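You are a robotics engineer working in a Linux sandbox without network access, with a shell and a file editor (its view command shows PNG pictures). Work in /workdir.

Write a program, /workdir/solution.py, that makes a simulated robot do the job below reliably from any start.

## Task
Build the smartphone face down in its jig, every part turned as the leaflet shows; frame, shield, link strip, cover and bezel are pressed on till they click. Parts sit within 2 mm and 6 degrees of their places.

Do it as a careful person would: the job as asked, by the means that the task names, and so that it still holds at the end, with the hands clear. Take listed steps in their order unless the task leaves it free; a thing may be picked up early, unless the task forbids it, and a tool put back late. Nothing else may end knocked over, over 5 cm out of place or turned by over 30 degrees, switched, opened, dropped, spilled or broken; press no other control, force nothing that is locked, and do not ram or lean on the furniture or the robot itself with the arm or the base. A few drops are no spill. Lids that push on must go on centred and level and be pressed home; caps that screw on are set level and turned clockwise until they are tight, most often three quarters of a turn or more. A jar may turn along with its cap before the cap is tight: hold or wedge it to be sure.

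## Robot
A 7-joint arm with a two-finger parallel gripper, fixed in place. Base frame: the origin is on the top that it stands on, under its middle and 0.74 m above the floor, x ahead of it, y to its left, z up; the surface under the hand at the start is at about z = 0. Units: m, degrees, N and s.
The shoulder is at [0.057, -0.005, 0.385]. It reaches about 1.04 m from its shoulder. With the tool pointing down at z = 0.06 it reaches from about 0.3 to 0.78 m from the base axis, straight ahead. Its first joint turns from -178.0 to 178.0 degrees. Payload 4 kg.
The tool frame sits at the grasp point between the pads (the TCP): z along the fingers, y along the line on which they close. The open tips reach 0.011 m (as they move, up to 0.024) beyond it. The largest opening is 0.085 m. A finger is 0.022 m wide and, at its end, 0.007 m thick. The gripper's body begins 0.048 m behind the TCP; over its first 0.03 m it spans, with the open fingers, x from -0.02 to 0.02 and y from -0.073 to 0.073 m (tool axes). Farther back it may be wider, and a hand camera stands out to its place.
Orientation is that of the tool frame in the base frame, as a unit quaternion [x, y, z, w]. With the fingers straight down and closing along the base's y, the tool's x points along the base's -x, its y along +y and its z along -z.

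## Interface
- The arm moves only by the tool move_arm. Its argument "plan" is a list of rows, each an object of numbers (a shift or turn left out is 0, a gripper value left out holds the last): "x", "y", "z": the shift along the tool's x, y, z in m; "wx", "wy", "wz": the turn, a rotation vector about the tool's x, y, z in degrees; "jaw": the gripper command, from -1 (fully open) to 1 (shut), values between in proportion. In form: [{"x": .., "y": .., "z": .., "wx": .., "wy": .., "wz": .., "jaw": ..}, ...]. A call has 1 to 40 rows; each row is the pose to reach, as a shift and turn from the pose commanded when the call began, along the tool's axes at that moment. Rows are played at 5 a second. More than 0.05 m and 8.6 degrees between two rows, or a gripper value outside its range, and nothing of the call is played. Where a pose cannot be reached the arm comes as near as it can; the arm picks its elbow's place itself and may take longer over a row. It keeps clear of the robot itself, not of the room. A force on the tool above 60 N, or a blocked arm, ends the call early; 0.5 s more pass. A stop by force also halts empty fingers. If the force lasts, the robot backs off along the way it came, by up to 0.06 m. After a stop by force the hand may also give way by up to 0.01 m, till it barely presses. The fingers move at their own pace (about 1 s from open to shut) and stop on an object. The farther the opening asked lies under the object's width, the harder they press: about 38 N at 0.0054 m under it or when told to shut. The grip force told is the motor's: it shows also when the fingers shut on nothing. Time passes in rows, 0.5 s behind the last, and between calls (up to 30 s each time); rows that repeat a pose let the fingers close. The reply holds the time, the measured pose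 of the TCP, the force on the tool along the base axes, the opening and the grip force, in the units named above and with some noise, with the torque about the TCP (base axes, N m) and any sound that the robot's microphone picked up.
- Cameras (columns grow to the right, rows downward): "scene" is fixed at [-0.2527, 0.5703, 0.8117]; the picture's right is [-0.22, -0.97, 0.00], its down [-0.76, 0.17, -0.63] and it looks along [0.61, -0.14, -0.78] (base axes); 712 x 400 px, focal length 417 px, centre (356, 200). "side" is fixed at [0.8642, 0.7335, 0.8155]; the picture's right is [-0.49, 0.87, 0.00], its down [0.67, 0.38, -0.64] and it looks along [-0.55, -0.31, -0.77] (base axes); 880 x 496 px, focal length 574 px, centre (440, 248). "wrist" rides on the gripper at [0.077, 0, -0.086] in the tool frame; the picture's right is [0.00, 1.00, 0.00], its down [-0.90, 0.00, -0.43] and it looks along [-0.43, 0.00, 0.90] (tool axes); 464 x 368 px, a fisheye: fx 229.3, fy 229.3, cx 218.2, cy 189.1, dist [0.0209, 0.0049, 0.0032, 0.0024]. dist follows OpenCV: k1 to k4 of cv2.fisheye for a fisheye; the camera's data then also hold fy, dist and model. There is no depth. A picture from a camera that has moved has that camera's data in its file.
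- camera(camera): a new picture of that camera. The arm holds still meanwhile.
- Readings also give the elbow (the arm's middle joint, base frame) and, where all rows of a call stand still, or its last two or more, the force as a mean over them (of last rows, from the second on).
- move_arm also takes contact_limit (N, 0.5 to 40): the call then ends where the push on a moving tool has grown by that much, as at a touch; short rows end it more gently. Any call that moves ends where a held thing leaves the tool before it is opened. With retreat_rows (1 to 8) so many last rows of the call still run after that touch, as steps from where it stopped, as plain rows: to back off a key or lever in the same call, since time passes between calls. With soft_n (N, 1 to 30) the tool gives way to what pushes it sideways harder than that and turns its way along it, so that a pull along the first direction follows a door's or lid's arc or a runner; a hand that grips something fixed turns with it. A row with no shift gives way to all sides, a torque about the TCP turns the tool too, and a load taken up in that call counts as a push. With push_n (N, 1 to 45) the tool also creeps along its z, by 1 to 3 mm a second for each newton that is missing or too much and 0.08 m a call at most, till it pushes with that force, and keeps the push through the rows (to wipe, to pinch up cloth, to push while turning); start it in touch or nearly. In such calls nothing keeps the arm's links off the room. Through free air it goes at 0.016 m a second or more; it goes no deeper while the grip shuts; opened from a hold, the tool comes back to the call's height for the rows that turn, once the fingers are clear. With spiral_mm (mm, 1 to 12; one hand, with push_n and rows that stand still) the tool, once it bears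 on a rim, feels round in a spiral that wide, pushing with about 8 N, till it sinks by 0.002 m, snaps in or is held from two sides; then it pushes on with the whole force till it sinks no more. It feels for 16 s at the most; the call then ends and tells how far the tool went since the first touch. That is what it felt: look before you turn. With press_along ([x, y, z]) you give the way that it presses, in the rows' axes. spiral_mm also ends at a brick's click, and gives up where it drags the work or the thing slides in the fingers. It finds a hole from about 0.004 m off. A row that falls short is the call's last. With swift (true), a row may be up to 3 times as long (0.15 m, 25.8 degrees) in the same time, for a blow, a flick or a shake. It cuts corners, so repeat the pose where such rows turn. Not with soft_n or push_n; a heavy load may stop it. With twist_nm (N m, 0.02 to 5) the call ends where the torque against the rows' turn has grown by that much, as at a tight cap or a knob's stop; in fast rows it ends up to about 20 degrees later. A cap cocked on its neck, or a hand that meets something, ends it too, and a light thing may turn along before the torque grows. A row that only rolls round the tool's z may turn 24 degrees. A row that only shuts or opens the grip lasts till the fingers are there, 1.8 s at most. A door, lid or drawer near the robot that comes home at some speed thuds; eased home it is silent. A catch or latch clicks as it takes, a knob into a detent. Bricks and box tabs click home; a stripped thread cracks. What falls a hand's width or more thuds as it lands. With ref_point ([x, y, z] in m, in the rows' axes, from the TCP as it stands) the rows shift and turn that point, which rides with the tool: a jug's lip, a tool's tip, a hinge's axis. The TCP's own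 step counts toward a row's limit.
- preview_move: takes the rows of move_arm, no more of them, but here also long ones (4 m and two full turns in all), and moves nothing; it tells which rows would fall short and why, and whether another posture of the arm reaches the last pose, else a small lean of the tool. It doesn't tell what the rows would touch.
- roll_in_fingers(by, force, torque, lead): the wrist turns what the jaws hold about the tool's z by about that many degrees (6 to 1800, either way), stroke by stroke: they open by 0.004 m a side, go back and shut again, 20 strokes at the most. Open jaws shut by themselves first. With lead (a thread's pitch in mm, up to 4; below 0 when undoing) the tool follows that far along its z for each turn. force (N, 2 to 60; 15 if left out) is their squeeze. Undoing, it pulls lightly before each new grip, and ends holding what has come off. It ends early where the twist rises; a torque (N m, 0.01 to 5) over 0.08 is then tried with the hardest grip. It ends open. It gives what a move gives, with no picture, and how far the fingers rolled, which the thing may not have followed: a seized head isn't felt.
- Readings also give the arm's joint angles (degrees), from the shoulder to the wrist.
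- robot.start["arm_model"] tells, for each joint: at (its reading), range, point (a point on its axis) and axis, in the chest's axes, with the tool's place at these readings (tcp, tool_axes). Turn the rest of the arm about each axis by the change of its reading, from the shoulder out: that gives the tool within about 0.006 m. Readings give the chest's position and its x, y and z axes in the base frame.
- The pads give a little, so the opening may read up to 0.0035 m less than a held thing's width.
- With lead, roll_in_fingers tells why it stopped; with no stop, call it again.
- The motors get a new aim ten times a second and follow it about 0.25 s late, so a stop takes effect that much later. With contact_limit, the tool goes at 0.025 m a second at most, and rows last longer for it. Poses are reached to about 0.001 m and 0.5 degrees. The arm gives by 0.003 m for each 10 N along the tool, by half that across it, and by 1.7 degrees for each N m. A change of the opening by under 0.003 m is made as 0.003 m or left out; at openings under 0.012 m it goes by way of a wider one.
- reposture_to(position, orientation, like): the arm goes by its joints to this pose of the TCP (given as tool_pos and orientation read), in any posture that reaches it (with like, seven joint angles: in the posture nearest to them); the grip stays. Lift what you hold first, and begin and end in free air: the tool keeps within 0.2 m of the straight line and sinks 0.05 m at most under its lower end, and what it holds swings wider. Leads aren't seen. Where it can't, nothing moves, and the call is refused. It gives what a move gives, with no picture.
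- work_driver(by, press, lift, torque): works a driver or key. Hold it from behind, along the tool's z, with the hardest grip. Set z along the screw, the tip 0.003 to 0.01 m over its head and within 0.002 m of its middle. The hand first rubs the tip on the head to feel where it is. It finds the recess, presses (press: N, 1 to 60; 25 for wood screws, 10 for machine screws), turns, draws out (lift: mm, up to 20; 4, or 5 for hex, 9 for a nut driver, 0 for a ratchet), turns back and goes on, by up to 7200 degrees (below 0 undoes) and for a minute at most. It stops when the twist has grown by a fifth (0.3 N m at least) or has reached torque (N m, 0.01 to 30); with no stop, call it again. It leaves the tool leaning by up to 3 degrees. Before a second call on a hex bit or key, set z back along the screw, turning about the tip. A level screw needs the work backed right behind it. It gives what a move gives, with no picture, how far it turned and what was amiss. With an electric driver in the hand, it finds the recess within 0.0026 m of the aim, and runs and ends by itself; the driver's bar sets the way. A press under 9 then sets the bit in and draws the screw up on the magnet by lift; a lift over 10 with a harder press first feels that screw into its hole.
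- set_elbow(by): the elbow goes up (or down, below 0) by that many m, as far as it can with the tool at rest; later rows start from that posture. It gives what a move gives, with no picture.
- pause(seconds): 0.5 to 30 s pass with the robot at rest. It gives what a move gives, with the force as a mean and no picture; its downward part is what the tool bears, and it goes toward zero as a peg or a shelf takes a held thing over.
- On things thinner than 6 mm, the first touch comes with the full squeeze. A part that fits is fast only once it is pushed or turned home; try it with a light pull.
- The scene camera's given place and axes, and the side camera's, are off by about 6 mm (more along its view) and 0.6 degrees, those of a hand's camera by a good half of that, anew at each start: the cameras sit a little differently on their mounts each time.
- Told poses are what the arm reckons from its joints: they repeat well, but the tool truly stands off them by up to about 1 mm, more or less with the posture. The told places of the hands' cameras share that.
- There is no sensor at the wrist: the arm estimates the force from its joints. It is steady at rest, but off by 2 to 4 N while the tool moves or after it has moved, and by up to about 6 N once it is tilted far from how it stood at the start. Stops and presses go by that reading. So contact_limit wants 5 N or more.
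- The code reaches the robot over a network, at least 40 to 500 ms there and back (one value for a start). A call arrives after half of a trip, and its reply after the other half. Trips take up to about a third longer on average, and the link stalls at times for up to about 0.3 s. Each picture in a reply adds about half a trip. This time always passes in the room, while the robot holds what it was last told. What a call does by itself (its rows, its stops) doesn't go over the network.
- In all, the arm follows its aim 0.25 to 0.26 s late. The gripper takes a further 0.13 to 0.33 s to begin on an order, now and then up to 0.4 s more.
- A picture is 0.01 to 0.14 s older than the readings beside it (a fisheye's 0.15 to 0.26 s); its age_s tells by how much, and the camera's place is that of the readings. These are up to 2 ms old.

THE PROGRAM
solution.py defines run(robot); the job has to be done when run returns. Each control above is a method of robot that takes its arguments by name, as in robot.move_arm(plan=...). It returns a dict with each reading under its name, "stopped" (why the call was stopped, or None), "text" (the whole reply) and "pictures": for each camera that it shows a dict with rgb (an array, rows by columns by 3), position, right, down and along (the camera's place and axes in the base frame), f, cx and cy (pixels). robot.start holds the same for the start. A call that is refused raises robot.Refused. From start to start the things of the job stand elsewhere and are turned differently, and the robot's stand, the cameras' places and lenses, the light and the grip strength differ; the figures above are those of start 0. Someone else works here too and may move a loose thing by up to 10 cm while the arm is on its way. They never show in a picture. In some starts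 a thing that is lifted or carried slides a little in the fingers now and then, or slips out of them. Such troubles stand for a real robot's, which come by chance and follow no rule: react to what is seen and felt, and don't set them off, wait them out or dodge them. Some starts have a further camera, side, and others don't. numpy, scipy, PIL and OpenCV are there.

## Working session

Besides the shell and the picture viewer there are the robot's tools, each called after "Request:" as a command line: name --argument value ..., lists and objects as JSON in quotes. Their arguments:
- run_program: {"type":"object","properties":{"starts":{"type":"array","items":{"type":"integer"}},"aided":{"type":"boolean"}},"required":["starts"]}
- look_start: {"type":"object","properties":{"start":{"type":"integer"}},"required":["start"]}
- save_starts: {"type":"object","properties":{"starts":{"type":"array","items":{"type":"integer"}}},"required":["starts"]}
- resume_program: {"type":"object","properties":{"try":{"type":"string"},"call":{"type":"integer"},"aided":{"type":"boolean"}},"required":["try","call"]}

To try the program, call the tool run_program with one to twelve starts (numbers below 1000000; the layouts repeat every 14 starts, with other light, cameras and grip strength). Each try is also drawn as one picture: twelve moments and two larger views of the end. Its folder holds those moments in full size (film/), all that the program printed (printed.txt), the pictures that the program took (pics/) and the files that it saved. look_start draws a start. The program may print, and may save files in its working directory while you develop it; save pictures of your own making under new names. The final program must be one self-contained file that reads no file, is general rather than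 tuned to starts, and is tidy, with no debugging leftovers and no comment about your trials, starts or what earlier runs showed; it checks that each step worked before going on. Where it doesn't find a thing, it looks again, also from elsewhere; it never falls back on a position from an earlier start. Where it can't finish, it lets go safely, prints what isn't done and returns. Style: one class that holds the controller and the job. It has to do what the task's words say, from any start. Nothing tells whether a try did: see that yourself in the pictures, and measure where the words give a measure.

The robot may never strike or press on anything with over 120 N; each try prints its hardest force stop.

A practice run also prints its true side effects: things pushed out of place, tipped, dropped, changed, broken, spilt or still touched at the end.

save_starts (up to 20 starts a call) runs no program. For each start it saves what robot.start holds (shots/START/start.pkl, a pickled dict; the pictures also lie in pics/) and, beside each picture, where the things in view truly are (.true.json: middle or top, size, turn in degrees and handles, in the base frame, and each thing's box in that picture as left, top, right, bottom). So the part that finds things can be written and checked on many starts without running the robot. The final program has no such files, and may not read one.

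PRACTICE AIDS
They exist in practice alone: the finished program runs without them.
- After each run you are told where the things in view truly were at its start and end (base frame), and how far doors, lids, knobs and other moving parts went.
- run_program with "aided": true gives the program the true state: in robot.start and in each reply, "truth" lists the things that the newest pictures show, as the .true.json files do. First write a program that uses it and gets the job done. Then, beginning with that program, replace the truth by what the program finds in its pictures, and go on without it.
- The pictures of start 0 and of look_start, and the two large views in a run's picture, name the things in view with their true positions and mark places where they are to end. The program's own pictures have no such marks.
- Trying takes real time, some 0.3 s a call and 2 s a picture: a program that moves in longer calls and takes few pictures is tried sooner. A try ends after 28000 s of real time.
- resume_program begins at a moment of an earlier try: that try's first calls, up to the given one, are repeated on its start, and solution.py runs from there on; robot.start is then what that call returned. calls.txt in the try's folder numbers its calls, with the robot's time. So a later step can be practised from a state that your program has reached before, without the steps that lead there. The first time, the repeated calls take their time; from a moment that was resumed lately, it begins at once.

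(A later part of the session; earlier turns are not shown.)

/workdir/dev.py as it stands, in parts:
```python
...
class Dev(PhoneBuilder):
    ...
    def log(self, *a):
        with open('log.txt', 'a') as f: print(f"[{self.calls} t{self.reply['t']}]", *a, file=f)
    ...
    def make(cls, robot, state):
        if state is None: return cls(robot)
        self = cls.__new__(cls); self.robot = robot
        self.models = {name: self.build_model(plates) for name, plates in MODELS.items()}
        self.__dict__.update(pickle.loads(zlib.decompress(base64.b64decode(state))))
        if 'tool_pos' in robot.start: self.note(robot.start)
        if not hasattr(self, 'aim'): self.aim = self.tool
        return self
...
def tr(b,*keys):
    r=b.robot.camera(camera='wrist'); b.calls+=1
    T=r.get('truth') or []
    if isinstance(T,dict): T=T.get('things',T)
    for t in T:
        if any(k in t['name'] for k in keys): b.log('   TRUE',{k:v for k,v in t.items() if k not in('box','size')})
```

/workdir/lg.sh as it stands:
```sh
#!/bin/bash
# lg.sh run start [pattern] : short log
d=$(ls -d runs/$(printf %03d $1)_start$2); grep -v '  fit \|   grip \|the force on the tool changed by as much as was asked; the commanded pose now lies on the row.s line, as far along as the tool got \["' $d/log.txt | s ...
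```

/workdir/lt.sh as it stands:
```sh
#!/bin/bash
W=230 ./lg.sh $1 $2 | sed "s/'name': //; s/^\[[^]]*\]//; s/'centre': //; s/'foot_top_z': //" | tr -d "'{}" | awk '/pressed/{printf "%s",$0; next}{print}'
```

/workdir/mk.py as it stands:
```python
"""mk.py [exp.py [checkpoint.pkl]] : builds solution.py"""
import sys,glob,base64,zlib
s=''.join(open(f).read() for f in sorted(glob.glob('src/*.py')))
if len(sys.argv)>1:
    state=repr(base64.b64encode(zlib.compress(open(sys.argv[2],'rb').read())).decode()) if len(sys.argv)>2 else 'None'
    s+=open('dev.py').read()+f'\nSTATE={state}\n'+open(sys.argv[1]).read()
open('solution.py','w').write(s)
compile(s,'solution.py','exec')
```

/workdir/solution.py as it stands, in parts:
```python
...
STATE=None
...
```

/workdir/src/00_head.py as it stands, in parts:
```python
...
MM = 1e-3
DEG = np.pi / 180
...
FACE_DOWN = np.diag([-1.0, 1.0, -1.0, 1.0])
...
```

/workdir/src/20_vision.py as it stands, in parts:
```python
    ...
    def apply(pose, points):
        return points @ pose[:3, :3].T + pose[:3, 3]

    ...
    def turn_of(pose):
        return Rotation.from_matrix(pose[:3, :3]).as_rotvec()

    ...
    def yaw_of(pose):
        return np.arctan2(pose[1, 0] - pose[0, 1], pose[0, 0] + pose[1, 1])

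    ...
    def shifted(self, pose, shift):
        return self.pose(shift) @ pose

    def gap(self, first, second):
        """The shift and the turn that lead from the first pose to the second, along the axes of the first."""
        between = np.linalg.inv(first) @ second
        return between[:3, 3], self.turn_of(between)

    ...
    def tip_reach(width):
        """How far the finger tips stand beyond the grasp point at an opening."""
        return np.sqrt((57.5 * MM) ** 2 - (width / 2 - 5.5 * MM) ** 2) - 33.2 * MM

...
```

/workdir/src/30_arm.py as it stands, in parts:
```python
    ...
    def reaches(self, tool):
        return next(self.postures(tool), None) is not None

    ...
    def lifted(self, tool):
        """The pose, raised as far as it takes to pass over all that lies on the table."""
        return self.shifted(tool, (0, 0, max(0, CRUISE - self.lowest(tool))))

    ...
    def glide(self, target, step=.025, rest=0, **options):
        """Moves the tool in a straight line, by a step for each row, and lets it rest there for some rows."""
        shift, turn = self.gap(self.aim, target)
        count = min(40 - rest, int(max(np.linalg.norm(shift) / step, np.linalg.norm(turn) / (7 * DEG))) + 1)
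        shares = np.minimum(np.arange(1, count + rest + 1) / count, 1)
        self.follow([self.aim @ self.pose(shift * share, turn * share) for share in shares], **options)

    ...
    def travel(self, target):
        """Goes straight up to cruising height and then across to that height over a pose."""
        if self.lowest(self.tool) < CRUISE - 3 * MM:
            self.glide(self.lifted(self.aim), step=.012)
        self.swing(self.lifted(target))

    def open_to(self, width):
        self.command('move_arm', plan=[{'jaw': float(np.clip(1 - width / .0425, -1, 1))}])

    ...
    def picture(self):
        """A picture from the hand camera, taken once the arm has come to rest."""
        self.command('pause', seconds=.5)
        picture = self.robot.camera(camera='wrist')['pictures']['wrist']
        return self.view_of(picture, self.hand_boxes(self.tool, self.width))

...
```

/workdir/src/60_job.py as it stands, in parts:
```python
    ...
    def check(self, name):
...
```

```bash
cd /workdir; for s in 62 90; do echo "##### $s"; ./lt.sh 25 $s | sed -n '/=====.*link\|RATING bezel/,$p' | grep -v 'RATING\|at grip\|closed' | sed 's/TRUE orange link strip, //; s/pressed link strip//;s/TRUE camera bezel, //' | cut -c1-170; done; ./lt.sh 25 76 | tail -14 | cut -c1-200
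```

```text
##### 62
 ===== link strip
 TRUE blue charging board, [0.389, 0.356, 0.028], yaw: 180.0, tilt: 0, [0.026, 0.03]
 TRUE green main board, [0.39, 0.275, 0.029], yaw: -180.0, tilt: 0, [0.026, 0.032]
 TRUE flat phone battery, [0.347, 0.451, 0.002], yaw: 58.0, tilt: 0, [0.0, 0.005]
 TRUE phone frame, [0.39, 0.305, 0.026], yaw: 180.0, tilt: 0, [0.023, 0.028]
 pressed 0 0 0 [-0.28, -0.28, 0.89] [-0.2, 0.3, 0.5] 9.9 [-0.6 -0.8 -0.2] 21.1 1 [0.39, 0.319, 0.031], yaw: 180.0, tilt: 0, [0.029, 0.032]
 pressed -1 0 0 [-1.12, -0.44, 0.19] [-0.1, 0.2, 0.1] 8.8 [-1.2 -0.8 -0.2] 20.8 1 [0.391, 0.319, 0.031], yaw: 180.0, tilt: 0, [0.029, 0.032]
 pressed 0 -1 0 [-0.61, -1.3, 0.37] [-0.1, -0.2, -0.1] 7.5 [-0.9 -1.6 -0.1] 19.7 1 [0.39, 0.32, 0.031], yaw: 180.0, tilt: 0, [0.029, 0.032]
 pressed 0 1 0 [-0.47, 0.4, 0.39] [-0.1, 0.0, -0.1] 7.7 [-1.3 0.1 -0. ] 20.3 1 [0.39, 0.318, 0.031], yaw: 180.0, tilt: 0, [0.029, 0.032]
 pressed 1 0 0 [0.56, -0.8, 0.37] [-0.1, 0.5, -0.1] 8.9 [ 0.1 -1.6 0.1] 21.3 1 [0.389, 0.319, 0.031], yaw: 180.0, tilt: 1, [0.029, 0.033]
 pressed -1 -1 0 [-1.97, -1.03, 0.18] [-0.1, 0.6, -0.2] 8.2 [-2.2 -1.8 -0.1] 20.4 1 [0.391, 0.32, 0.031], yaw: 180.0, tilt: 1, [0.029, 0.033]
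 pressed -1 1 0 [-1.37, 0.67, 0.3] [-0.1, 0.6, -0.2] 6.2 [-1.8 -0. -0.1] 18.4 1 [0.391, 0.318, 0.031], yaw: 180.0, tilt: 1, [0.029, 0.033]
 pressed 1 -1 0 [0.66, -2.02, 0.15] [-0.1, 0.5, -0.4] 8.0 [ 0.4 -2.5 -0.2] 18.3 1 [0.389, 0.321, 0.031], yaw: 180.0, tilt: 1, [0.029, 0.033]
 pressed 1 1 0 [0.57, 0.41, 0.28] [-0.1, 0.7, -0.4] 8.8 [ 0.3 -0.4 -0. ] 19.1 1 [0.389, 0.318, 0.031], yaw: 180.0, tilt: 1, [0.029, 0.033]
 pressed -2 0 0 [-2.3, -0.36, 0.18] [-0.1, 0.7, -0.3] 8.5 [-3.1 -1. -0.2] 20.9 1 [0.392, 0.319, 0.031], yaw: 180.0, tilt: 1, [0.029, 0.033]
 pressed 0 -2 0 [-0.4, -2.82, -0.06] [-0.1, 0.7, -0.4] 7.8 [-0.8 -3.3 -0.4] 18.1 1 [0.39, 0.321, 0.031], yaw: 180.0, tilt: 0, [0.03, 0.033]
 pressed 0 2 0 [-0.34, 1.1, 0.2] [-0.1, 0.5, -0.1] 8.2 [-0.3 0.4 -0.1] 18.3 1 [0.39, 0.318, 0.031], yaw: 180.0, tilt: 1, [0.03, 0.033]
 pressed 2 0 0 [1.57, -0.1, -0.02] [-0.1, 0.2, -0.1] 8.3 [ 1.2 -0.7 -0.3] 20.5 1 [0.388, 0.319, 0.031], yaw: 180.0, tilt: 1, [0.03, 0.033]
 pressed -2 -1 0 [-2.64, -1.91, -0.32] [-0.1, -0.1, 0.1] 8.6 [-3. -2.3 -0.4] 19.0 1 [0.392, 0.32, 0.031], yaw: 180.0, tilt: 1, [0.03, 0.033]
 pressed -2 1 0 [-2.83, 0.86, -0.09] [0.0, 0.2, 0.1] 9.6 [-3. 0.4 -0.4] 21.7 1 [0.392, 0.318, 0.031], yaw: 180.0, tilt: 0, [0.03, 0.033]
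 pressed -1 -2 0 [-1.06, -2.98, -0.45] [0.1, 0.2, -0.4] 6.5 [-1.3 -3.3 -0.7] 17.3 1 [0.39, 0.321, 0.031], yaw: 180.0, tilt: 0, [0.03, 0.033]
 pressed -1 2 0 [-1.86, 1.42, -0.29] [0.1, 0.2, -0.4] 8.1 [-1.9 1.4 -0.5] 18.8 1 [0.391, 0.316, 0.031], yaw: 180.0, tilt: 0, [0.03, 0.033]
 pressed 1 -2 0 [0.47, -2.0, -0.24] [-0.1, 0.2, -0.1] 6.1 [-0.1 -2.1 -0.5] 18.8 1 [0.389, 0.32, 0.031], yaw: 180.0, tilt: 0, [0.03, 0.033]
 pressed 1 2 0 [1.47, 1.54, -0.1] [-0.1, 0.2, -0.3] 7.0 [ 1. 1.6 -0.5] 20.1 1 [0.388, 0.316, 0.031], yaw: 180.0, tilt: 0, [0.03, 0.033]
 pressed 2 -1 0 [0.94, -0.92, -0.33] [-0.1, 0.2, -0.2] 7.9 [ 0.7 -1.3 -0.4] 17.8 1 [0.388, 0.319, 0.031], yaw: 180.0, tilt: 0, [0.03, 0.033]
 pressed 2 1 0 [1.44, -0.02, -0.32] [0.1, 0.2, -0.2] 9.0 [ 1.2 -0.2 -0.5] 19.7 1 [0.388, 0.318, 0.031], yaw: 180.0, tilt: 0, [0.03, 0.033]
 pressed -2 -2 0 [-2.38, -2.33, -0.13] [-0.1, -0.2, -0.2] 7.3 [-2.8 -2.6 -0.4] 19.4 1 [0.392, 0.321, 0.031], yaw: 180.0, tilt: 0, [0.03, 0.033]
 pressed -2 2 0 [-2.63, 1.75, -0.28] [0.1, 0.2, -0.3] 8.6 [-2.8 1.4 -0.6] 18.9 1 [0.392, 0.316, 0.031], yaw: 180.0, tilt: 0, [0.03, 0.033]
 pressed 2 -2 0 [0.97, -2.59, -0.35] [0.1, 0.2, -0.1] 5.2 [ 0.7 -2.9 -0.6] 17.1 1 [0.388, 0.321, 0.031], yaw: 180.0, tilt: 0, [0.03, 0.033]
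 pressed 2 2 0 [1.24, 1.88, -0.4] [-0.1, 0.2, -0.2] 7.6 [ 1.2 1.7 -0.6] 20.1 1 [0.388, 0.316, 0.031], yaw: 180.0, tilt: 0, [0.03, 0.033]
 pressed 0 0 2 [-0.48, -1.0, -0.23] [2.0, 0.2, -0.2] 8.3 [-0.7 -1.3 -0.4] 18.6 1 [0.39, 0.319, 0.031], yaw: -178.0, tilt: 0, [0.03, 0.033]
 pressed 0 0 -2 [-0.5, -0.12, -0.21] [-1.8, 0.2, -0.1] 6.1 [-0.8 -0.5 -0.5] 18.2 1 [0.39, 0.318, 0.031], yaw: 178.0, tilt: 0, [0.03, 0.033]
##### 90
 PLAN bezel [220.04, 336.35, 10.34] [178.4, 0.0, -0.0] cost: (0.4842), width: (0.0141), bite: (0.0016), drop: (0), way: ([0. , 0. , 0. , 0. , 0.3])
 above 0.002 [0.12, 0.04, 3.06] [-0.0, -0.3, -0.1]
 down [-0.8, -0.46, 2.66] [-0.0, -0.3, -0.2] [-0.03 0.12 5.07]
 rubbed [-0.17, 0.26, 2.56] [-0.0, -0.3, -0.1] [0.8 0.4 3. ]
 down [-0.69, -0.07, 2.66] [-0.0, -0.3, -0.2] [-0.21 -0.44 5.33]
 rubbed [-0.47, 0.27, 2.76] [-0.0, -0.3, -0.1] [ 2.3 -0.1 2.2]
 down [-1.14, -0.05, 2.66] [-0.0, -0.4, -0.2] [ 0.44 -0.52 4.7 ]
 rubbed [-0.16, 0.56, 2.66] [-0.0, -0.3, -0.1] [ 3. -0.3 2.4]
 down [-0.83, 0.04, 2.36] [-0.0, -0.4, -0.2] [ 1.53 -0.79 5.11]
 CHECK bezel [-0.73, 0.34, 2.56] [0.0, 1.0, 0.2] 0.6842516379835119 0.7066230512377252
 [0.693, 0.267, 0.017], yaw: -177.0, tilt: 0, [0.015, 0.019]
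 pressed bezel 0 [-0.6 -0.3 0.5] 18.3 -0.9 0 [0.693, 0.267, 0.017], yaw: -177.0, tilt: 0, [0.015, 0.019]
 pressed bezel 1 [ 0.8 0.2 -0.2] 17.6 1.1 0 [0.694, 0.268, 0.017], yaw: -177.0, tilt: 0, [0.015, 0.019]
 pressed bezel 2 [ 0.1 -0.2 -0.6] 17.2 2.6 0 [0.694, 0.268, 0.017], yaw: -177.0, tilt: 0, [0.014, 0.019]
 pressed bezel 3 [-0. -0. -0.6] 17.2 3.7 0 [0.693, 0.268, 0.017], yaw: -177.0, tilt: 0, [0.014, 0.019]
 pressed bezel 4 [-0.1 0.1 -0.6] 17.2 3.8 0 [0.693, 0.268, 0.017], yaw: -177.0, tilt: 0, [0.014, 0.019]
 pressed bezel 5 [ 0.2 0.5 -0.5] 17.3 5.5 0 [0.694, 0.268, 0.017], yaw: -177.0, tilt: 0, [0.014, 0.019]
 pressed bezel 6 [ 0.5 0.5 -0.5] 17.3 6.7 0 [0.694, 0.268, 0.017], yaw: -177.0, tilt: 0, [0.014, 0.019]
 pressed bezel 7 [ 0.5 0.4 -0.6] 17.2 7.4 0 [0.694, 0.268, 0.016], yaw: -177.0, tilt: 0, [0.014, 0.019]
 pressed bezel 8 [ 0.4 0.2 -0.6] 17.2 8.0 0 [0.694, 0.268, 0.016], yaw: -177.0, tilt: 0, [0.014, 0.019]
 pressed bezel 10 [ 0.5 0.1 -0.8] 17.0 10.7 0 [0.694, 0.268, 0.016], yaw: -177.0, tilt: 0, [0.014, 0.019]
 pressed bezel 12 [ 1.3 0.3 -0.8] 17.0 13.5 0 [0.695, 0.268, 0.016], yaw: -177.0, tilt: 1, [0.014, 0.019]
 ! move_arm None [heard: snap]
 pressed bezel 14 [ 0.7 0.3 -1.9] 15.9 14.6 1 [0.694, 0.268, 0.015], yaw: -177.0, tilt: 0, [0.013, 0.018]
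 [0.692, 0.267, 0.016], yaw: -177.0, tilt: 0, [0.013, 0.018]
 CHECK bezel [0.03, 0.78, 1.32] [0.1, 0.6, -0.3] 0.6470003785849003 0.7097849908667135
 at grip [0.44, 0.42, -0.65] [-0.3, -0.1, 0.1]
 closed [0.43, 0.22, -0.55] [-0.3, -0.1, 0.1] 0.0099 21.8 [0.5 0.04 0.4 ]
 refused reposture_to was refused: it found no way there; nothing moved [-0.08156150000000001, 0.8779534, 0.3547467] 0
 refused reposture_to was refused: it found no way there; nothing moved [-0.08156150000000001, 0.8779534, 0.3547467] 0
 refused reposture_to was refused: it found no way there; nothing moved [-0.10774150000000002, 0.9048413999999999, 0.36859070000000005] 0
 refused reposture_to was refused: it found no way there; nothing moved [-0.10774150000000002, 0.9048413999999999, 0.36859070000000005] 0
 refused reposture_to was refused: it found no way there; nothing moved [-0.1072792836113874, 0.9043657379111192, 0.382407280471291] 0
 refused reposture_to was refused: it found no way there; nothing moved [-0.11364850579120396, 0.9109090978970119, 0.3576533274924017] 0
 refused reposture_to was refused: it found no way there; nothing moved [-0.11242903840331954, 0.9096541566631363, 0.3941056682399755] 0
 refused reposture_to was refused: it found no way there; nothing moved [-0.12286376114157457, 0.9203741700810619, 0.3535511658661939] 0
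 refused reposture_to was refused: it found no way there; nothing moved [-0.10101164181844861, 0.9168403371100309, 0.3700303039818464] 0
 refused reposture_to was refused: it found no way there; nothing moved [-0.11991614758414273, 0.8984344986981003, 0.3700303039818464] 0
 refused reposture_to was refused: it found no way there; nothing moved [-0.10099658435833436, 0.9264669043986405, 0.37257085] 0
 refused reposture_to was refused: it found no way there; nothing moved [-0.12953991564166567, 0.8986764956013594, 0.37257085] 0
```

```bash
cd /workdir; cat > e_x4.py <<'E'
def run(robot):
    b=Dev.make(robot,STATE)
    try:
        name='link strip'
        tr(b,'strip','main board')
        b.check(name)
        b.open_to(0)
        pose=b.poses[name]; point=b.apply(pose,np.array([0,0,.0015]))+(0,0,b.tip_reach(0))
        tools=[b.pose(point,(0,0,b.yaw_of(pose)+turn))@FACE_DOWN for turn in np.arange(4)*np.pi/2]
        tool=min((t for t in tools if b.reaches(t)),key=lambda t:np.linalg.norm(b.gap(b.tool,t)[1]))
        b.travel(tool); b.glide(b.shifted(tool,(0,0,.003)),step=.008,rest=2)
        b.glide(b.shifted(tool,(0,0,-.004)),step=MM,rest=3); b.log('middle press',b.force); tr(b,'strip','main board')
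        b.glide(b.lifted(b.aim),step=.006); tr(b,'strip','main board')
        A=b.apply(b.poses['shield'],np.array([0,.003,.0028])); B=b.apply(pose,np.array([0,0,.0015]))
        A[2]=.033; B[2]=.033
        d=B-A; w=np.linalg.norm(d)-.007; b.open_to(w)
        yaw=np.arctan2(d[1],d[0])+np.pi/2
        tools=[b.pose((A+B)/2+(0,0,b.tip_reach(w)),(0,0,yaw+t))@FACE_DOWN for t in (0,np.pi)]
        tool=min((t for t in tools if b.reaches(t)),key=lambda t:np.linalg.norm(b.gap(b.tool,t)[1]))
        b.travel(tool); b.glide(b.shifted(tool,(0,0,.003)),step=.008,rest=2); b.picture(); n0=b.snaps
        for dz in (0,1,2,3,4,6,8,10,12,14,16,18,20,22,24):
            side=np.clip(.8*(tool[:3,3]-b.tool[:3,3])[:2],-MM,MM)
            b.glide(b.pose(np.r_[b.aim[:2,3]+side,tool[2,3]-dz*MM],b.turn_of(tool)),step=MM,rest=3)
            b.log('pressed',dz,np.round((b.tool[:3,3]-tool[:3,3])*1e3,1),b.width,b.force[2].round(1),b.snaps-n0); tr(b,'strip','main board')
            if b.snaps>n0 or b.force[2]>48: break
        b.glide(b.shifted(tool,(0,0,.003)),step=2*MM); tr(b,'strip','main board')
        b.glide(b.lifted(b.aim),step=.008); b.check(name)
    except Exception: traceback.print_exc()
E
python3 mk.py e_x4.py runs/023_start9/ck_0401_link_strip.pkl; tail -2 runs/023_start9/calls.txt | cut -c1-200
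```

```text
400 567.4 s camera
401 568.6 s pause
```

Request:
resume_program --try "runs/023_start9" --call 401 --aided true

```text
start 9: the program ran to its end; ended at 628 s after 60 calls; force stops 0; side effects: none; picture: runs/026_start9/film.png
truly, at the start (base frame, m): display panel middle [0.756, -0.29, 0.013], turned 27.0 degrees; black loudspeaker middle [0.272, 0.117, 0.014], turned 135.0 degrees; blue charging board middle [0.234, 0.155, 0.013], turned 135.0 degrees; vibration motor middle [0.281, 0.196, 0.014], turned 135.0 degrees; green main board middle [0.225, 0.076, 0.014], turned 135.0 degrees; white earpiece middle [0.385, 0.091, 0.014], turned 135.0 degrees; gold camera middle [0.35, 0.127, 0.014], turned 135.0 degrees; silver camera middle [0.316, 0.161, 0.015], turned 135.0 degrees; flat phone battery middle [0.445, 0.138, 0.002], turned 139.0 degrees; phone frame middle [0.553, -0.247, 0.013], turned -122.0 degrees; copper shield middle [0.286, 0.046, 0.01], turned 119.0 degrees; orange link strip middle [0.209, 0.22, 0.012], turned 135.0 degrees; teal phone cover middle [0.696, -0.283, 0.009], turned 140.0 degrees; camera bezel middle [0.332, 0.077, 0.013], turned 135.0 degrees; phone jig middle [0.421, -0.06, 0.013], turned 135.0 degrees; blue parts tray middle [0.625, -0.224, 0.006], turned 140.0 degrees
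truly, at the end (base frame, m): display panel middle [0.421, -0.06, 0.022], turned 135.0 degrees; black loudspeaker middle [0.272, 0.117, 0.014], turned 135.0 degrees; blue charging board middle [0.456, -0.023, 0.028], turned 135.0 degrees; vibration motor middle [0.281, 0.196, 0.014], turned 135.0 degrees; green main board middle [0.4, -0.081, 0.029], turned 135.0 degrees; white earpiece middle [0.385, 0.091, 0.014], turned 135.0 degrees; gold camera middle [0.35, 0.127, 0.014], turned 135.0 degrees; silver camera middle [0.316, 0.161, 0.015], turned 135.0 degrees; flat phone battery middle [0.445, 0.138, 0.002], turned 139.0 degrees; phone frame middle [0.421, -0.06, 0.026], turned 135.0 degrees; copper shield middle [0.411, -0.092, 0.032], turned 135.0 degrees; orange link strip middle [0.429, -0.05, 0.033], turned 133.0 degrees; teal phone cover middle [0.696, -0.283, 0.009], turned 140.0 degrees; camera bezel middle [0.331, 0.077, 0.013], turned 135.0 degrees; phone jig middle [0.421, -0.06, 0.013], turned 135.0 degrees; smartphone leaflet middle [0.272, -0.27, 0.133], turned 127.0 degrees
```

```bash
cd /workdir; ./lt.sh 26 9 | sed 's/TRUE orange link strip, /S/; s/TRUE green main board, /B/' | cut -c1-150
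```

```text
 B[0.399, -0.081, 0.029], yaw: 135.0, tilt: 0, [0.026, 0.032]
 S[0.429, -0.05, 0.033], yaw: 134.0, tilt: 0, [0.032, 0.034]
 CHECK link strip [0.11, -0.42, 1.45] [-1.1, 2.7, 0.6] 0.9248867900192905 0.6357603848705723
 middle press [-1.15 0.01 5.02]
 B[0.4, -0.081, 0.029], yaw: 135.0, tilt: 3, [0.025, 0.033]
 S[0.43, -0.05, 0.031], yaw: 134.0, tilt: 0, [0.03, 0.033]
 B[0.4, -0.081, 0.029], yaw: 135.0, tilt: 0, [0.026, 0.032]
 S[0.429, -0.049, 0.033], yaw: 132.0, tilt: 0, [0.032, 0.034]
 pressed 0 [-0.2 0.4 0.4] 0.042 -0.8 0 B[0.4, -0.081, 0.029], yaw: 135.0, tilt: 0, [0.026, 0.032]
 S[0.429, -0.049, 0.033], yaw: 132.0, tilt: 0, [0.032, 0.034]
 pressed 1 [ 0.4 -0.2 0.2] 0.042 1.8 0 B[0.4, -0.081, 0.029], yaw: 135.0, tilt: 0, [0.025, 0.032]
 S[0.429, -0.05, 0.033], yaw: 132.0, tilt: 0, [0.031, 0.034]
 pressed 2 [ 0.3 -0.3 -0.1] 0.042 4.2 0 B[0.4, -0.082, 0.028], yaw: 135.0, tilt: 0, [0.025, 0.032]
 S[0.429, -0.05, 0.032], yaw: 132.0, tilt: 0, [0.031, 0.034]
 pressed 3 [ 0.3 0.1 -0.2] 0.042 6.0 0 B[0.4, -0.081, 0.028], yaw: 135.0, tilt: 0, [0.025, 0.032]
 S[0.429, -0.05, 0.032], yaw: 132.0, tilt: 0, [0.031, 0.034]
 pressed 4 [ 0.3 -0.4 -0.8] 0.0423 8.3 0 B[0.4, -0.081, 0.028], yaw: 135.0, tilt: 1, [0.025, 0.032]
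 S[0.43, -0.05, 0.032], yaw: 132.0, tilt: 0, [0.03, 0.033]
 pressed 6 [ 0.6 -0.1 -1. ] 0.0423 10.8 0 B[0.401, -0.081, 0.028], yaw: 135.0, tilt: 1, [0.025, 0.032]
 S[0.43, -0.05, 0.032], yaw: 132.0, tilt: 0, [0.03, 0.033]
 pressed 8 [ 0.6 -0.2 -1.3] 0.0432 15.3 0 B[0.401, -0.081, 0.028], yaw: 135.0, tilt: 1, [0.025, 0.032]
 S[0.43, -0.05, 0.032], yaw: 132.0, tilt: 0, [0.03, 0.033]
 pressed 10 [ 0.5 -0.7 -1.6] 0.0435 19.5 0 B[0.401, -0.081, 0.028], yaw: 135.0, tilt: 1, [0.025, 0.032]
 S[0.43, -0.05, 0.031], yaw: 132.0, tilt: 0, [0.03, 0.033]
 pressed 12 [ 0.4 -0.5 -1.8] 0.0441 21.9 0 B[0.401, -0.081, 0.028], yaw: 135.0, tilt: 1, [0.025, 0.032]
 S[0.43, -0.05, 0.031], yaw: 132.0, tilt: 0, [0.03, 0.033]
 pressed 14 [ 0.3 -0.5 -2.1] 0.0444 26.6 0 B[0.401, -0.08, 0.028], yaw: 135.0, tilt: 1, [0.025, 0.032]
 S[0.43, -0.05, 0.031], yaw: 132.0, tilt: 0, [0.03, 0.032]
 pressed 16 [ 0.4 -0.2 -2.1] 0.0447 31.5 0 B[0.401, -0.08, 0.028], yaw: 135.0, tilt: 1, [0.024, 0.032]
 S[0.43, -0.05, 0.031], yaw: 132.0, tilt: 0, [0.029, 0.032]
 pressed 18 [ 0.4 -0.1 -2.4] 0.0456 36.1 0 B[0.401, -0.08, 0.028], yaw: 135.0, tilt: 1, [0.024, 0.031]
 S[0.43, -0.05, 0.031], yaw: 132.0, tilt: 0, [0.029, 0.032]
 pressed 20 [ 0.2 -0.3 -2.5] 0.0456 38.2 0 B[0.401, -0.08, 0.028], yaw: 135.0, tilt: 1, [0.024, 0.031]
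 S[0.43, -0.05, 0.031], yaw: 132.0, tilt: 0, [0.029, 0.032]
 pressed 22 [ 0.2 -0.7 -2.9] 0.0465 42.9 0 B[0.401, -0.08, 0.028], yaw: 135.0, tilt: 1, [0.024, 0.031]
 S[0.43, -0.05, 0.031], yaw: 132.0, tilt: 0, [0.029, 0.032]
 pressed 24 [ 0.4 -0.4 -3.1] 0.0471 47.8 0 B[0.401, -0.08, 0.028], yaw: 135.0, tilt: 1, [0.024, 0.031]
 S[0.43, -0.05, 0.031], yaw: 132.0, tilt: 0, [0.029, 0.032]
 B[0.4, -0.081, 0.029], yaw: 135.0, tilt: 0, [0.026, 0.032]
 S[0.429, -0.05, 0.033], yaw: 133.0, tilt: 0, [0.032, 0.034]
 CHECK link strip [0.23, -0.45, 1.66] [-1.9, -0.2, 0.7] 0.8959495809002149 0.6560271490554277
```

```bash
cd /workdir; cat > e_x4.py <<'E'
def rock(b,ax,ay,az,bx,by,force,rolls):
    F=b.poses['frame']
    A=b.apply(F,np.array([ax,ay,0])*MM); B=b.apply(F,np.array([bx,by,0])*MM); A[2]=B[2]=az*MM
    d=B-A; w=np.linalg.norm(d)-.007; b.open_to(w); u=d/np.linalg.norm(d)
    yaw=np.arctan2(d[1],d[0])+np.pi/2
    tools=[b.pose((A+B)/2+(0,0,b.tip_reach(w)),(0,0,yaw+t))@FACE_DOWN for t in (0,np.pi)]
    tool=min((t for t in tools if b.reaches(t)),key=lambda t:np.linalg.norm(b.gap(b.tool,t)[1]))
    axis=np.cross(u,(0,0,1))
    def at(roll,dz): return b.pose(A+(0,0,dz*MM),axis*roll*DEG)@b.pose(-A)@tool
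    b.travel(at(rolls[0],0)); b.glide(at(rolls[0],3),step=.008,rest=2); b.picture(); n0=b.snaps
    side=np.zeros(3); dz=0
    def go(roll):
        nonlocal side
        b.glide(b.shifted(at(roll,-dz),side),step=1.5*MM,rest=3)
        mine=np.linalg.inv(tool)@b.tool; r=np.dot(b.turn_of(b.tool@np.linalg.inv(tool)),axis)/DEG
        err=at(r,0)[:3,3]-b.tool[:3,3]; side=side+np.clip(.8*err*(1,1,0),-MM,MM)
        b.log('pressed',roll,dz,'roll',round(r,1),np.round(-err*1e3,1),b.width,b.force[2].round(1),b.snaps-n0); tr(b,'strip','main board')
    while dz<26:
        go(rolls[0])
        if b.force[2]>force: break
        dz+=3
    for roll in rolls[1:]:
        if b.snaps>n0: break
        go(roll)
    b.glide(b.shifted(b.aim,(0,0,(dz+4)*MM)),step=3*MM); tr(b,'strip','main board')
    b.glide(b.lifted(b.aim),step=.008)
    return b.snaps>n0
def run(robot):
    b=Dev.make(robot,STATE)
    try:
        name='link strip'
        for args in ((-9,36,33,-3,-13.65,34,(6,5,4,3,2,1,0,-1)),(7,38,29.5,5,-13.65,40,(10,9,8,7,6,5,4,3))):
            b.log('ROCK',args)
            if rock(b,*args): break
        b.check(name)
    except Exception: traceback.print_exc()
E
python3 mk.py e_x4.py runs/023_start9/ck_0401_link_strip.pkl
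```

```text
(no output)
```

Request:
resume_program --try "runs/023_start9" --call 401 --aided true

```text
start 9: the program ran to its end; ended at 660 s after 90 calls; force stops 0; side effects: none; picture: runs/027_start9/film.png
truly, at the start (base frame, m): display panel middle [0.756, -0.29, 0.013], turned 27.0 degrees; black loudspeaker middle [0.272, 0.117, 0.014], turned 135.0 degrees; blue charging board middle [0.234, 0.155, 0.013], turned 135.0 degrees; vibration motor middle [0.281, 0.196, 0.014], turned 135.0 degrees; green main board middle [0.225, 0.076, 0.014], turned 135.0 degrees; white earpiece middle [0.385, 0.091, 0.014], turned 135.0 degrees; gold camera middle [0.35, 0.127, 0.014], turned 135.0 degrees; silver camera middle [0.316, 0.161, 0.015], turned 135.0 degrees; flat phone battery middle [0.445, 0.138, 0.002], turned 139.0 degrees; phone frame middle [0.553, -0.247, 0.013], turned -122.0 degrees; copper shield middle [0.286, 0.046, 0.01], turned 119.0 degrees; orange link strip middle [0.209, 0.22, 0.012], turned 135.0 degrees; teal phone cover middle [0.696, -0.283, 0.009], turned 140.0 degrees; camera bezel middle [0.332, 0.077, 0.013], turned 135.0 degrees; phone jig middle [0.421, -0.06, 0.013], turned 135.0 degrees; blue parts tray middle [0.625, -0.224, 0.006], turned 140.0 degrees
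truly, at the end (base frame, m): display panel middle [0.42, -0.06, 0.022], turned 135.0 degrees; black loudspeaker middle [0.272, 0.117, 0.014], turned 135.0 degrees; blue charging board middle [0.456, -0.023, 0.028], turned 135.0 degrees; vibration motor middle [0.281, 0.196, 0.014], turned 135.0 degrees; green main board middle [0.4, -0.081, 0.029], turned 135.0 degrees; white earpiece middle [0.385, 0.091, 0.014], turned 135.0 degrees; gold camera middle [0.35, 0.127, 0.014], turned 135.0 degrees; silver camera middle [0.316, 0.161, 0.015], turned 135.0 degrees; flat phone battery middle [0.445, 0.138, 0.002], turned 139.0 degrees; phone frame middle [0.42, -0.06, 0.026], turned 135.0 degrees; copper shield middle [0.411, -0.092, 0.032], turned 135.0 degrees; orange link strip middle [0.429, -0.05, 0.033], turned 115.0 degrees; teal phone cover middle [0.696, -0.283, 0.009], turned 140.0 degrees; camera bezel middle [0.331, 0.077, 0.013], turned 135.0 degrees; phone jig middle [0.421, -0.06, 0.013], turned 135.0 degrees; blue parts tray middle [0.625, -0.224, 0.006], turned 140.0 degrees
```

```bash
cd /workdir; ./lt.sh 27 9 | sed 's/TRUE orange link strip, /S/; s/TRUE green main board, /B/; s/\[0\.[0-9]*, -0\.[0-9]*, \(0\.[0-9]*\)\], yaw: [0-9.]*,/\1/' | awk '/pressed/{printf "%s",$0; next}{print}' | cut -c1-170
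```

```text
 ROCK (-9, 36, 33, -3, -13.65, 34, (6, 5, 4, 3, 2, 1, 0, -1))
 pressed 6 0 roll 5.9 [ 0. -0.3 0.3] 0.0429 -0.0 0 B0.029 tilt: 0, [0.026, 0.032] S0.033 tilt: 0, [0.032, 0.034]
 pressed 6 3 roll 5.6 [ 0.5 -0. -0.3] 0.0429 6.4 0 B0.028 tilt: 1, [0.025, 0.032] S0.033 tilt: 1, [0.031, 0.034]
 pressed 6 6 roll 5.4 [-0.3 -1.4 -1.6] 0.0441 9.8 0 B0.028 tilt: 1, [0.025, 0.032] S0.033 tilt: 1, [0.031, 0.034]
 pressed 6 9 roll 5.1 [-0.6 -2.1 -2.6] 0.0447 14.5 0 B0.028 tilt: 1, [0.025, 0.032] S0.033 tilt: 1, [0.031, 0.034]
 pressed 6 12 roll 4.8 [-1.1 -2.6 -3.4] 0.0456 18.8 0 B0.028 tilt: 1, [0.025, 0.031] S0.033 tilt: 1, [0.031, 0.034]
 pressed 6 15 roll 4.5 [-1.4 -3.1 -4.5] 0.0468 24.8 0 B0.028 tilt: 1, [0.025, 0.031] S0.032 tilt: 2, [0.03, 0.035]
 pressed 6 18 roll 5.0 [-0.1 -2.3 -6.2] 0.048 30.6 0 B0.028 tilt: 1, [0.025, 0.031] S0.031 tilt: 1, [0.029, 0.033]
 pressed 6 21 roll 6.5 [ 6.9 5.8 -11.4] 0.0504 23.0 0 B0.028 tilt: 2, [0.025, 0.032] S0.031 tilt: 0, [0.029, 0.032]
 pressed 6 24 roll 6.8 [ 7.4 6.8 -13.5] 0.0513 24.2 0 B0.028 tilt: 2, [0.025, 0.032] S0.031 tilt: 0, [0.029, 0.032]
 pressed 5 27 roll 5.0 [ 3.9 2.2 -20.2] 0.0552 19.4 0 B0.028 tilt: 2, [0.025, 0.032] S0.031 tilt: 0, [0.03, 0.032]
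 pressed 4 27 roll 4.3 [ 3.7 2.4 -21.4] 0.0576 12.2 0 B0.028 tilt: 2, [0.025, 0.032] S0.031 tilt: 0, [0.03, 0.032]
 pressed 3 27 roll 3.6 [ 3.3 2.4 -21. ] 0.0576 12.3 0 B0.028 tilt: 2, [0.025, 0.032] S0.031 tilt: 0, [0.03, 0.032]
 pressed 2 27 roll 2.7 [ 3. 2.1 -20. ] 0.0567 12.5 0 B0.028 tilt: 2, [0.025, 0.032] S0.031 tilt: 0, [0.03, 0.032]
 pressed 1 27 roll 1.6 [ 2.7 1.8 -19.7] 0.0573 11.7 0 B0.028 tilt: 2, [0.025, 0.032] S0.031 tilt: 0, [0.03, 0.032]
 pressed 0 27 roll 0.8 [ 2.2 1.6 -20.5] 0.0588 11.7 0 B0.028 tilt: 2, [0.025, 0.032] S0.031 tilt: 0, [0.03, 0.032]
 ! move_arm stopped in row 4: the held thing left the tool; the commanded pose is now the measured one [stopped in row 4: the held thing left the tool; the commanded pose
 pressed -1 27 roll -0.2 [ 2.3 0.8 -16.8] 0.0543 10.8 0 B0.028 tilt: 2, [0.025, 0.032] S0.031 tilt: 0, [0.03, 0.032]
 B0.029 tilt: 0, [0.026, 0.032]
 S0.033 tilt: 0, [0.032, 0.034]
 ROCK (7, 38, 29.5, 5, -13.65, 40, (10, 9, 8, 7, 6, 5, 4, 3))
 pressed 10 0 roll 9.7 [ 0.2 -0.1 0.8] 0.0459 2.9 0 B0.029 tilt: 0, [0.025, 0.032] S0.033 tilt: 0, [0.031, 0.034]
 pressed 10 3 roll 9.6 [-1.6 -1.7 0.1] 0.0447 9.0 0 B0.028 tilt: 0, [0.025, 0.032] S0.033 tilt: 0, [0.031, 0.034]
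 pressed 10 6 roll 9.3 [-2.2 -2.3 -0.6] 0.0456 15.3 0 B0.028 tilt: 0, [0.025, 0.032] S0.033 tilt: 0, [0.031, 0.034]
 pressed 10 9 roll 8.6 [-3.5 -3.4 -2.7] 0.0483 20.5 0 B0.028 tilt: 0, [0.025, 0.032] S0.033 tilt: 0, [0.031, 0.034]
 pressed 10 12 roll 10.2 [ 2.2 2.8 -7.1] 0.0483 11.1 0 B0.029 tilt: 2, [0.025, 0.032] S0.031 tilt: 0, [0.03, 0.032]
 pressed 10 15 roll 10.6 [ 2.6 2.9 -7.7] 0.0483 15.8 0 B0.029 tilt: 2, [0.025, 0.032] S0.031 tilt: 1, [0.03, 0.032]
 pressed 10 18 roll 10.9 [ 2.8 2.9 -8.2] 0.0492 22.2 0 B0.028 tilt: 2, [0.025, 0.032] S0.031 tilt: 1, [0.029, 0.032]
 pressed 10 21 roll 11.4 [ 3.3 3. -9.1] 0.0504 28.6 0 B0.028 tilt: 2, [0.025, 0.032] S0.031 tilt: 1, [0.029, 0.032]
 pressed 10 24 roll 11.9 [ 3.7 3.3 -10.4] 0.0525 32.8 0 B0.028 tilt: 2, [0.025, 0.032] S0.031 tilt: 1, [0.029, 0.032]
 pressed 9 27 roll 11.3 [ 6.2 5.3 -11. ] 0.0519 36.8 0 B0.028 tilt: 2, [0.025, 0.032] S0.03 tilt: 1, [0.029, 0.032]
 pressed 8 27 roll 10.6 [ 6.2 5.2 -10.6] 0.0519 37.2 0 B0.028 tilt: 2, [0.025, 0.032] S0.03 tilt: 1, [0.029, 0.032]
 pressed 7 27 roll 9.5 [ 5.9 5.1 -10.4] 0.0525 39.0 0 B0.028 tilt: 2, [0.024, 0.032] S0.03 tilt: 1, [0.029, 0.032]
 pressed 6 27 roll 8.7 [ 5.8 4.9 -10.1] 0.0525 38.7 0 B0.028 tilt: 2, [0.024, 0.032] S0.03 tilt: 1, [0.029, 0.032]
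 pressed 5 27 roll 7.7 [ 5.8 5. -10.1] 0.054 37.8 0 B0.028 tilt: 2, [0.024, 0.032] S0.03 tilt: 1, [0.029, 0.032]
 pressed 4 27 roll 4.6 [ -1.9 -3.3 -21.9] 0.0615 17.3 0 B0.029 tilt: 3, [0.025, 0.033] S0.031 tilt: 1, [0.03, 0.033]
 pressed 3 27 roll 3.6 [ -2.4 -3.5 -22.9] 0.0633 10.0 0 B0.029 tilt: 3, [0.025, 0.033] S0.031 tilt: 1, [0.03, 0.033]
 ! move_arm stopped in row 8: the held thing left the tool; the commanded pose is now the measured one [stopped in row 8: the held thing left the tool; the commanded pose
 B0.029 tilt: 0, [0.025, 0.032]
 S0.033 tilt: 2, [0.03, 0.035]
 CHECK link strip [-0.08, 0.2, -1.83] [-1.0, 0.6, -1.0] 0.28323082873119254 0.22506389320376244
```

```bash
cd /workdir; cat > e_x4.py <<'E'
def two(b,ax,ay,az,bx,by,force,roll,close=0):
    F=b.poses['frame']
    A=b.apply(F,np.array([ax,ay,0])*MM); B=b.apply(F,np.array([bx,by,0])*MM); A[2]=B[2]=az*MM
    d=B-A; w=np.linalg.norm(d)-.007; b.open_to(w); u=d/np.linalg.norm(d)
    yaw=np.arctan2(d[1],d[0])+np.pi/2
    tools=[b.pose((A+B)/2+(0,0,b.tip_reach(w)),(0,0,yaw+t))@FACE_DOWN for t in (0,np.pi)]
    tool=min((t for t in tools if b.reaches(t)),key=lambda t:np.linalg.norm(b.gap(b.tool,t)[1]))
    axis=np.cross(u,(0,0,1))
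    def at(roll,dz): return b.pose(A+(0,0,dz*MM),axis*roll*DEG)@b.pose(-A)@tool
    b.travel(at(roll,0)); b.glide(at(roll,3),step=.008,rest=2); b.picture(); n0=b.snaps
    side=np.zeros(3); m0=np.array(b.reply['moment'])
    for dz in range(0,30,2):
        b.glide(b.shifted(at(roll,-dz),side),step=1.5*MM,rest=3)
        r=np.dot(b.turn_of(b.tool@np.linalg.inv(tool)),axis)/DEG
        err=at(r,0)[:3,3]-b.tool[:3,3]; side=side+np.clip(.8*err*(1,1,0),-MM,MM)
        b.log('pressed',dz,'roll',round(r,1),np.round(-err@F[:3,:3]*1e3,1),b.width,(b.force@F[:3,:3]).round(0),'M',round(float((b.reply['moment']-m0)@axis),2),b.snaps-n0); tr(b,'strip','main board')
        if b.force[2]>force or b.snaps>n0 or err[2]>.007: break
    b.picture()
    b.glide(b.shifted(b.aim,(0,0,(dz+4)*MM)),step=3*MM); tr(b,'strip','main board')
    b.glide(b.lifted(b.aim),step=.008)
    return b.snaps>n0
def run(robot):
    b=Dev.make(robot,STATE)
    try:
        name='link strip'
        for args in ((-10,34.5,33,-3,-3,50,0),(-10,34.5,33,-3,-8,50,2)):
            b.log('TWO',args)
            if two(b,*args): break
        b.check(name)
    except Exception: traceback.print_exc()
E
python3 mk.py e_x4.py runs/023_start9/ck_0401_link_strip.pkl
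cat > ls.sh <<'E'
#!/bin/bash
./lt.sh $1 $2 | sed 's/TRUE orange link strip, /S/; s/TRUE green main board, /B/; s/\[0\.[0-9]*, -*0\.[0-9]*, \(0\.[0-9]*\)\], yaw: -*[0-9.]*,/\1/; s/0\.0\([0-9][0-9]\)\b/\1/g' | awk '/pressed/{printf "%s",$0; next}{print}' | cut -c1-170
E
chmod +x ls.sh
```

```text
(no output)
```

Request:
resume_program --try "runs/023_start9" --call 401 --aided true

```text
start 9: the program ran to its end; ended at 612 s after 45 calls; force stops 2, the hardest at 61 N; side effects: none; picture: runs/028_start9/film.png
truly, at the start (base frame, m): display panel middle [0.756, -0.29, 0.013], turned 27.0 degrees; black loudspeaker middle [0.272, 0.117, 0.014], turned 135.0 degrees; blue charging board middle [0.234, 0.155, 0.013], turned 135.0 degrees; vibration motor middle [0.281, 0.196, 0.014], turned 135.0 degrees; green main board middle [0.225, 0.076, 0.014], turned 135.0 degrees; white earpiece middle [0.385, 0.091, 0.014], turned 135.0 degrees; gold camera middle [0.35, 0.127, 0.014], turned 135.0 degrees; silver camera middle [0.316, 0.161, 0.015], turned 135.0 degrees; flat phone battery middle [0.445, 0.138, 0.002], turned 139.0 degrees; phone frame middle [0.553, -0.247, 0.013], turned -122.0 degrees; copper shield middle [0.286, 0.046, 0.01], turned 119.0 degrees; orange link strip middle [0.209, 0.22, 0.012], turned 135.0 degrees; teal phone cover middle [0.696, -0.283, 0.009], turned 140.0 degrees; camera bezel middle [0.332, 0.077, 0.013], turned 135.0 degrees; phone jig middle [0.421, -0.06, 0.013], turned 135.0 degrees; blue parts tray middle [0.625, -0.224, 0.006], turned 140.0 degrees
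truly, at the end (base frame, m): display panel middle [0.421, -0.06, 0.022], turned 135.0 degrees; black loudspeaker middle [0.272, 0.117, 0.014], turned 135.0 degrees; blue charging board middle [0.456, -0.023, 0.028], turned 135.0 degrees; vibration motor middle [0.281, 0.196, 0.014], turned 135.0 degrees; green main board middle [0.4, -0.081, 0.029], turned 135.0 degrees; white earpiece middle [0.385, 0.091, 0.014], turned 135.0 degrees; gold camera middle [0.35, 0.127, 0.014], turned 135.0 degrees; silver camera middle [0.316, 0.161, 0.015], turned 135.0 degrees; flat phone battery middle [0.445, 0.138, 0.002], turned 139.0 degrees; phone frame middle [0.421, -0.06, 0.026], turned 135.0 degrees; copper shield middle [0.411, -0.092, 0.032], turned 135.0 degrees; orange link strip middle [0.43, -0.05, 0.032], turned 136.0 degrees; teal phone cover middle [0.696, -0.283, 0.009], turned 140.0 degrees; camera bezel middle [0.331, 0.077, 0.013], turned 135.0 degrees; phone jig middle [0.421, -0.06, 0.013], turned 135.0 degrees; blue parts tray middle [0.265, 0.124, 0.007], turned 135.0 degrees
```

```bash
cd /workdir; ./ls.sh 28 9
```

```text
 TWO (-10, 34.5, 33, -3, -3, 50, 0)
 pressed 0 roll -0.0 [0.1 0. 0.2] 0.0309 [ 1. 2. -2.] M -0.02 0 B29 tilt: 0, [26, 32] S33 tilt: 1, [31, 35]
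 pressed 2 roll -0.1 [-0.1 -0.2 -0.3] 0.0309 [1. 1. 2.] M -0.1 0 B28 tilt: 0, [25, 32] S33 tilt: 2, [0.03, 35]
 pressed 4 roll -0.2 [-0.8 -0.4 -0.6] 0.0312 [2. 2. 7.] M -0.15 0 B28 tilt: 0, [25, 32] S32 tilt: 2, [0.03, 35]
 pressed 6 roll -0.2 [-0.9 -0.5 -0.8] 0.0312 [1. 2. 9.] M -0.17 0 B28 tilt: 0, [25, 31] S32 tilt: 2, [0.03, 35]
 pressed 8 roll -0.2 [-0.8 -0.3 -1.1] 0.0315 [ 1. 2. 14.] M -0.18 0 B28 tilt: 0, [25, 31] S32 tilt: 2, [0.03, 34]
 pressed 10 roll -0.1 [-0.6 0.2 -1.2] 0.0321 [ 1. 2. 19.] M -0.15 0 B28 tilt: 1, [25, 31] S32 tilt: 1, [0.03, 34]
 pressed 12 roll -0.1 [-0.5 0.1 -1.5] 0.0324 [ 1. 3. 22.] M -0.19 0 B28 tilt: 1, [25, 31] S32 tilt: 1, [29, 34]
 pressed 14 roll -0.0 [-0.4 0. -1.6] 0.0327 [ 1. 3. 26.] M -0.17 0 B28 tilt: 1, [25, 31] S31 tilt: 1, [29, 33]
 pressed 16 roll -0.0 [-0.4 0.2 -1.8] 0.0333 [ 1. 4. 31.] M -0.21 0 B28 tilt: 1, [24, 31] S31 tilt: 1, [29, 33]
 pressed 18 roll -0.1 [-0.4 0.3 -2. ] 0.0336 [ 1. 5. 36.] M -0.25 0 B28 tilt: 1, [24, 31] S31 tilt: 1, [29, 33]
 pressed 20 roll -0.2 [-0.5 0.3 -2.2] 0.0339 [ 2. 6. 41.] M -0.25 0 B28 tilt: 1, [24, 31] S31 tilt: 1, [29, 33]
 pressed 22 roll -0.3 [-0.5 -0.3 -2.2] 0.0345 [ 1. 6. 43.] M -0.37 0 B28 tilt: 1, [24, 31] S31 tilt: 1, [29, 33]
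 ! move_arm stopped in row 3: the force on the tool passed its limit at 60 N (the readings are from after the stop); the commanded pose is now the measured one [stopped i
 pressed 24 roll -0.5 [-0.2 -1.2 -0.3] 0.0339 [-0. 1. 4.] M 0.15 0 B29 tilt: 0, [25, 32] S33 tilt: 2, [0.03, 35]
 ! move_arm stopped in row 19: the force on the tool passed its limit at 61 N (the readings are from after the stop); the commanded pose is now the measured one [heard: s
 pressed 26 roll -0.2 [-1.1 0.2 -2.8] 0.0468 [1. 2. 5.] M 0.03 1 B28 tilt: 0, [25, 32] S31 tilt: 0, [0.03, 33]
 B29 tilt: 0, [26, 32]
 S32 tilt: 0, [0.03, 33]
 CHECK link strip [-0.27, -0.1, 0.53] [1.8, 0.3, 0.9] 0.925022527178889 0.6726311032899129
```

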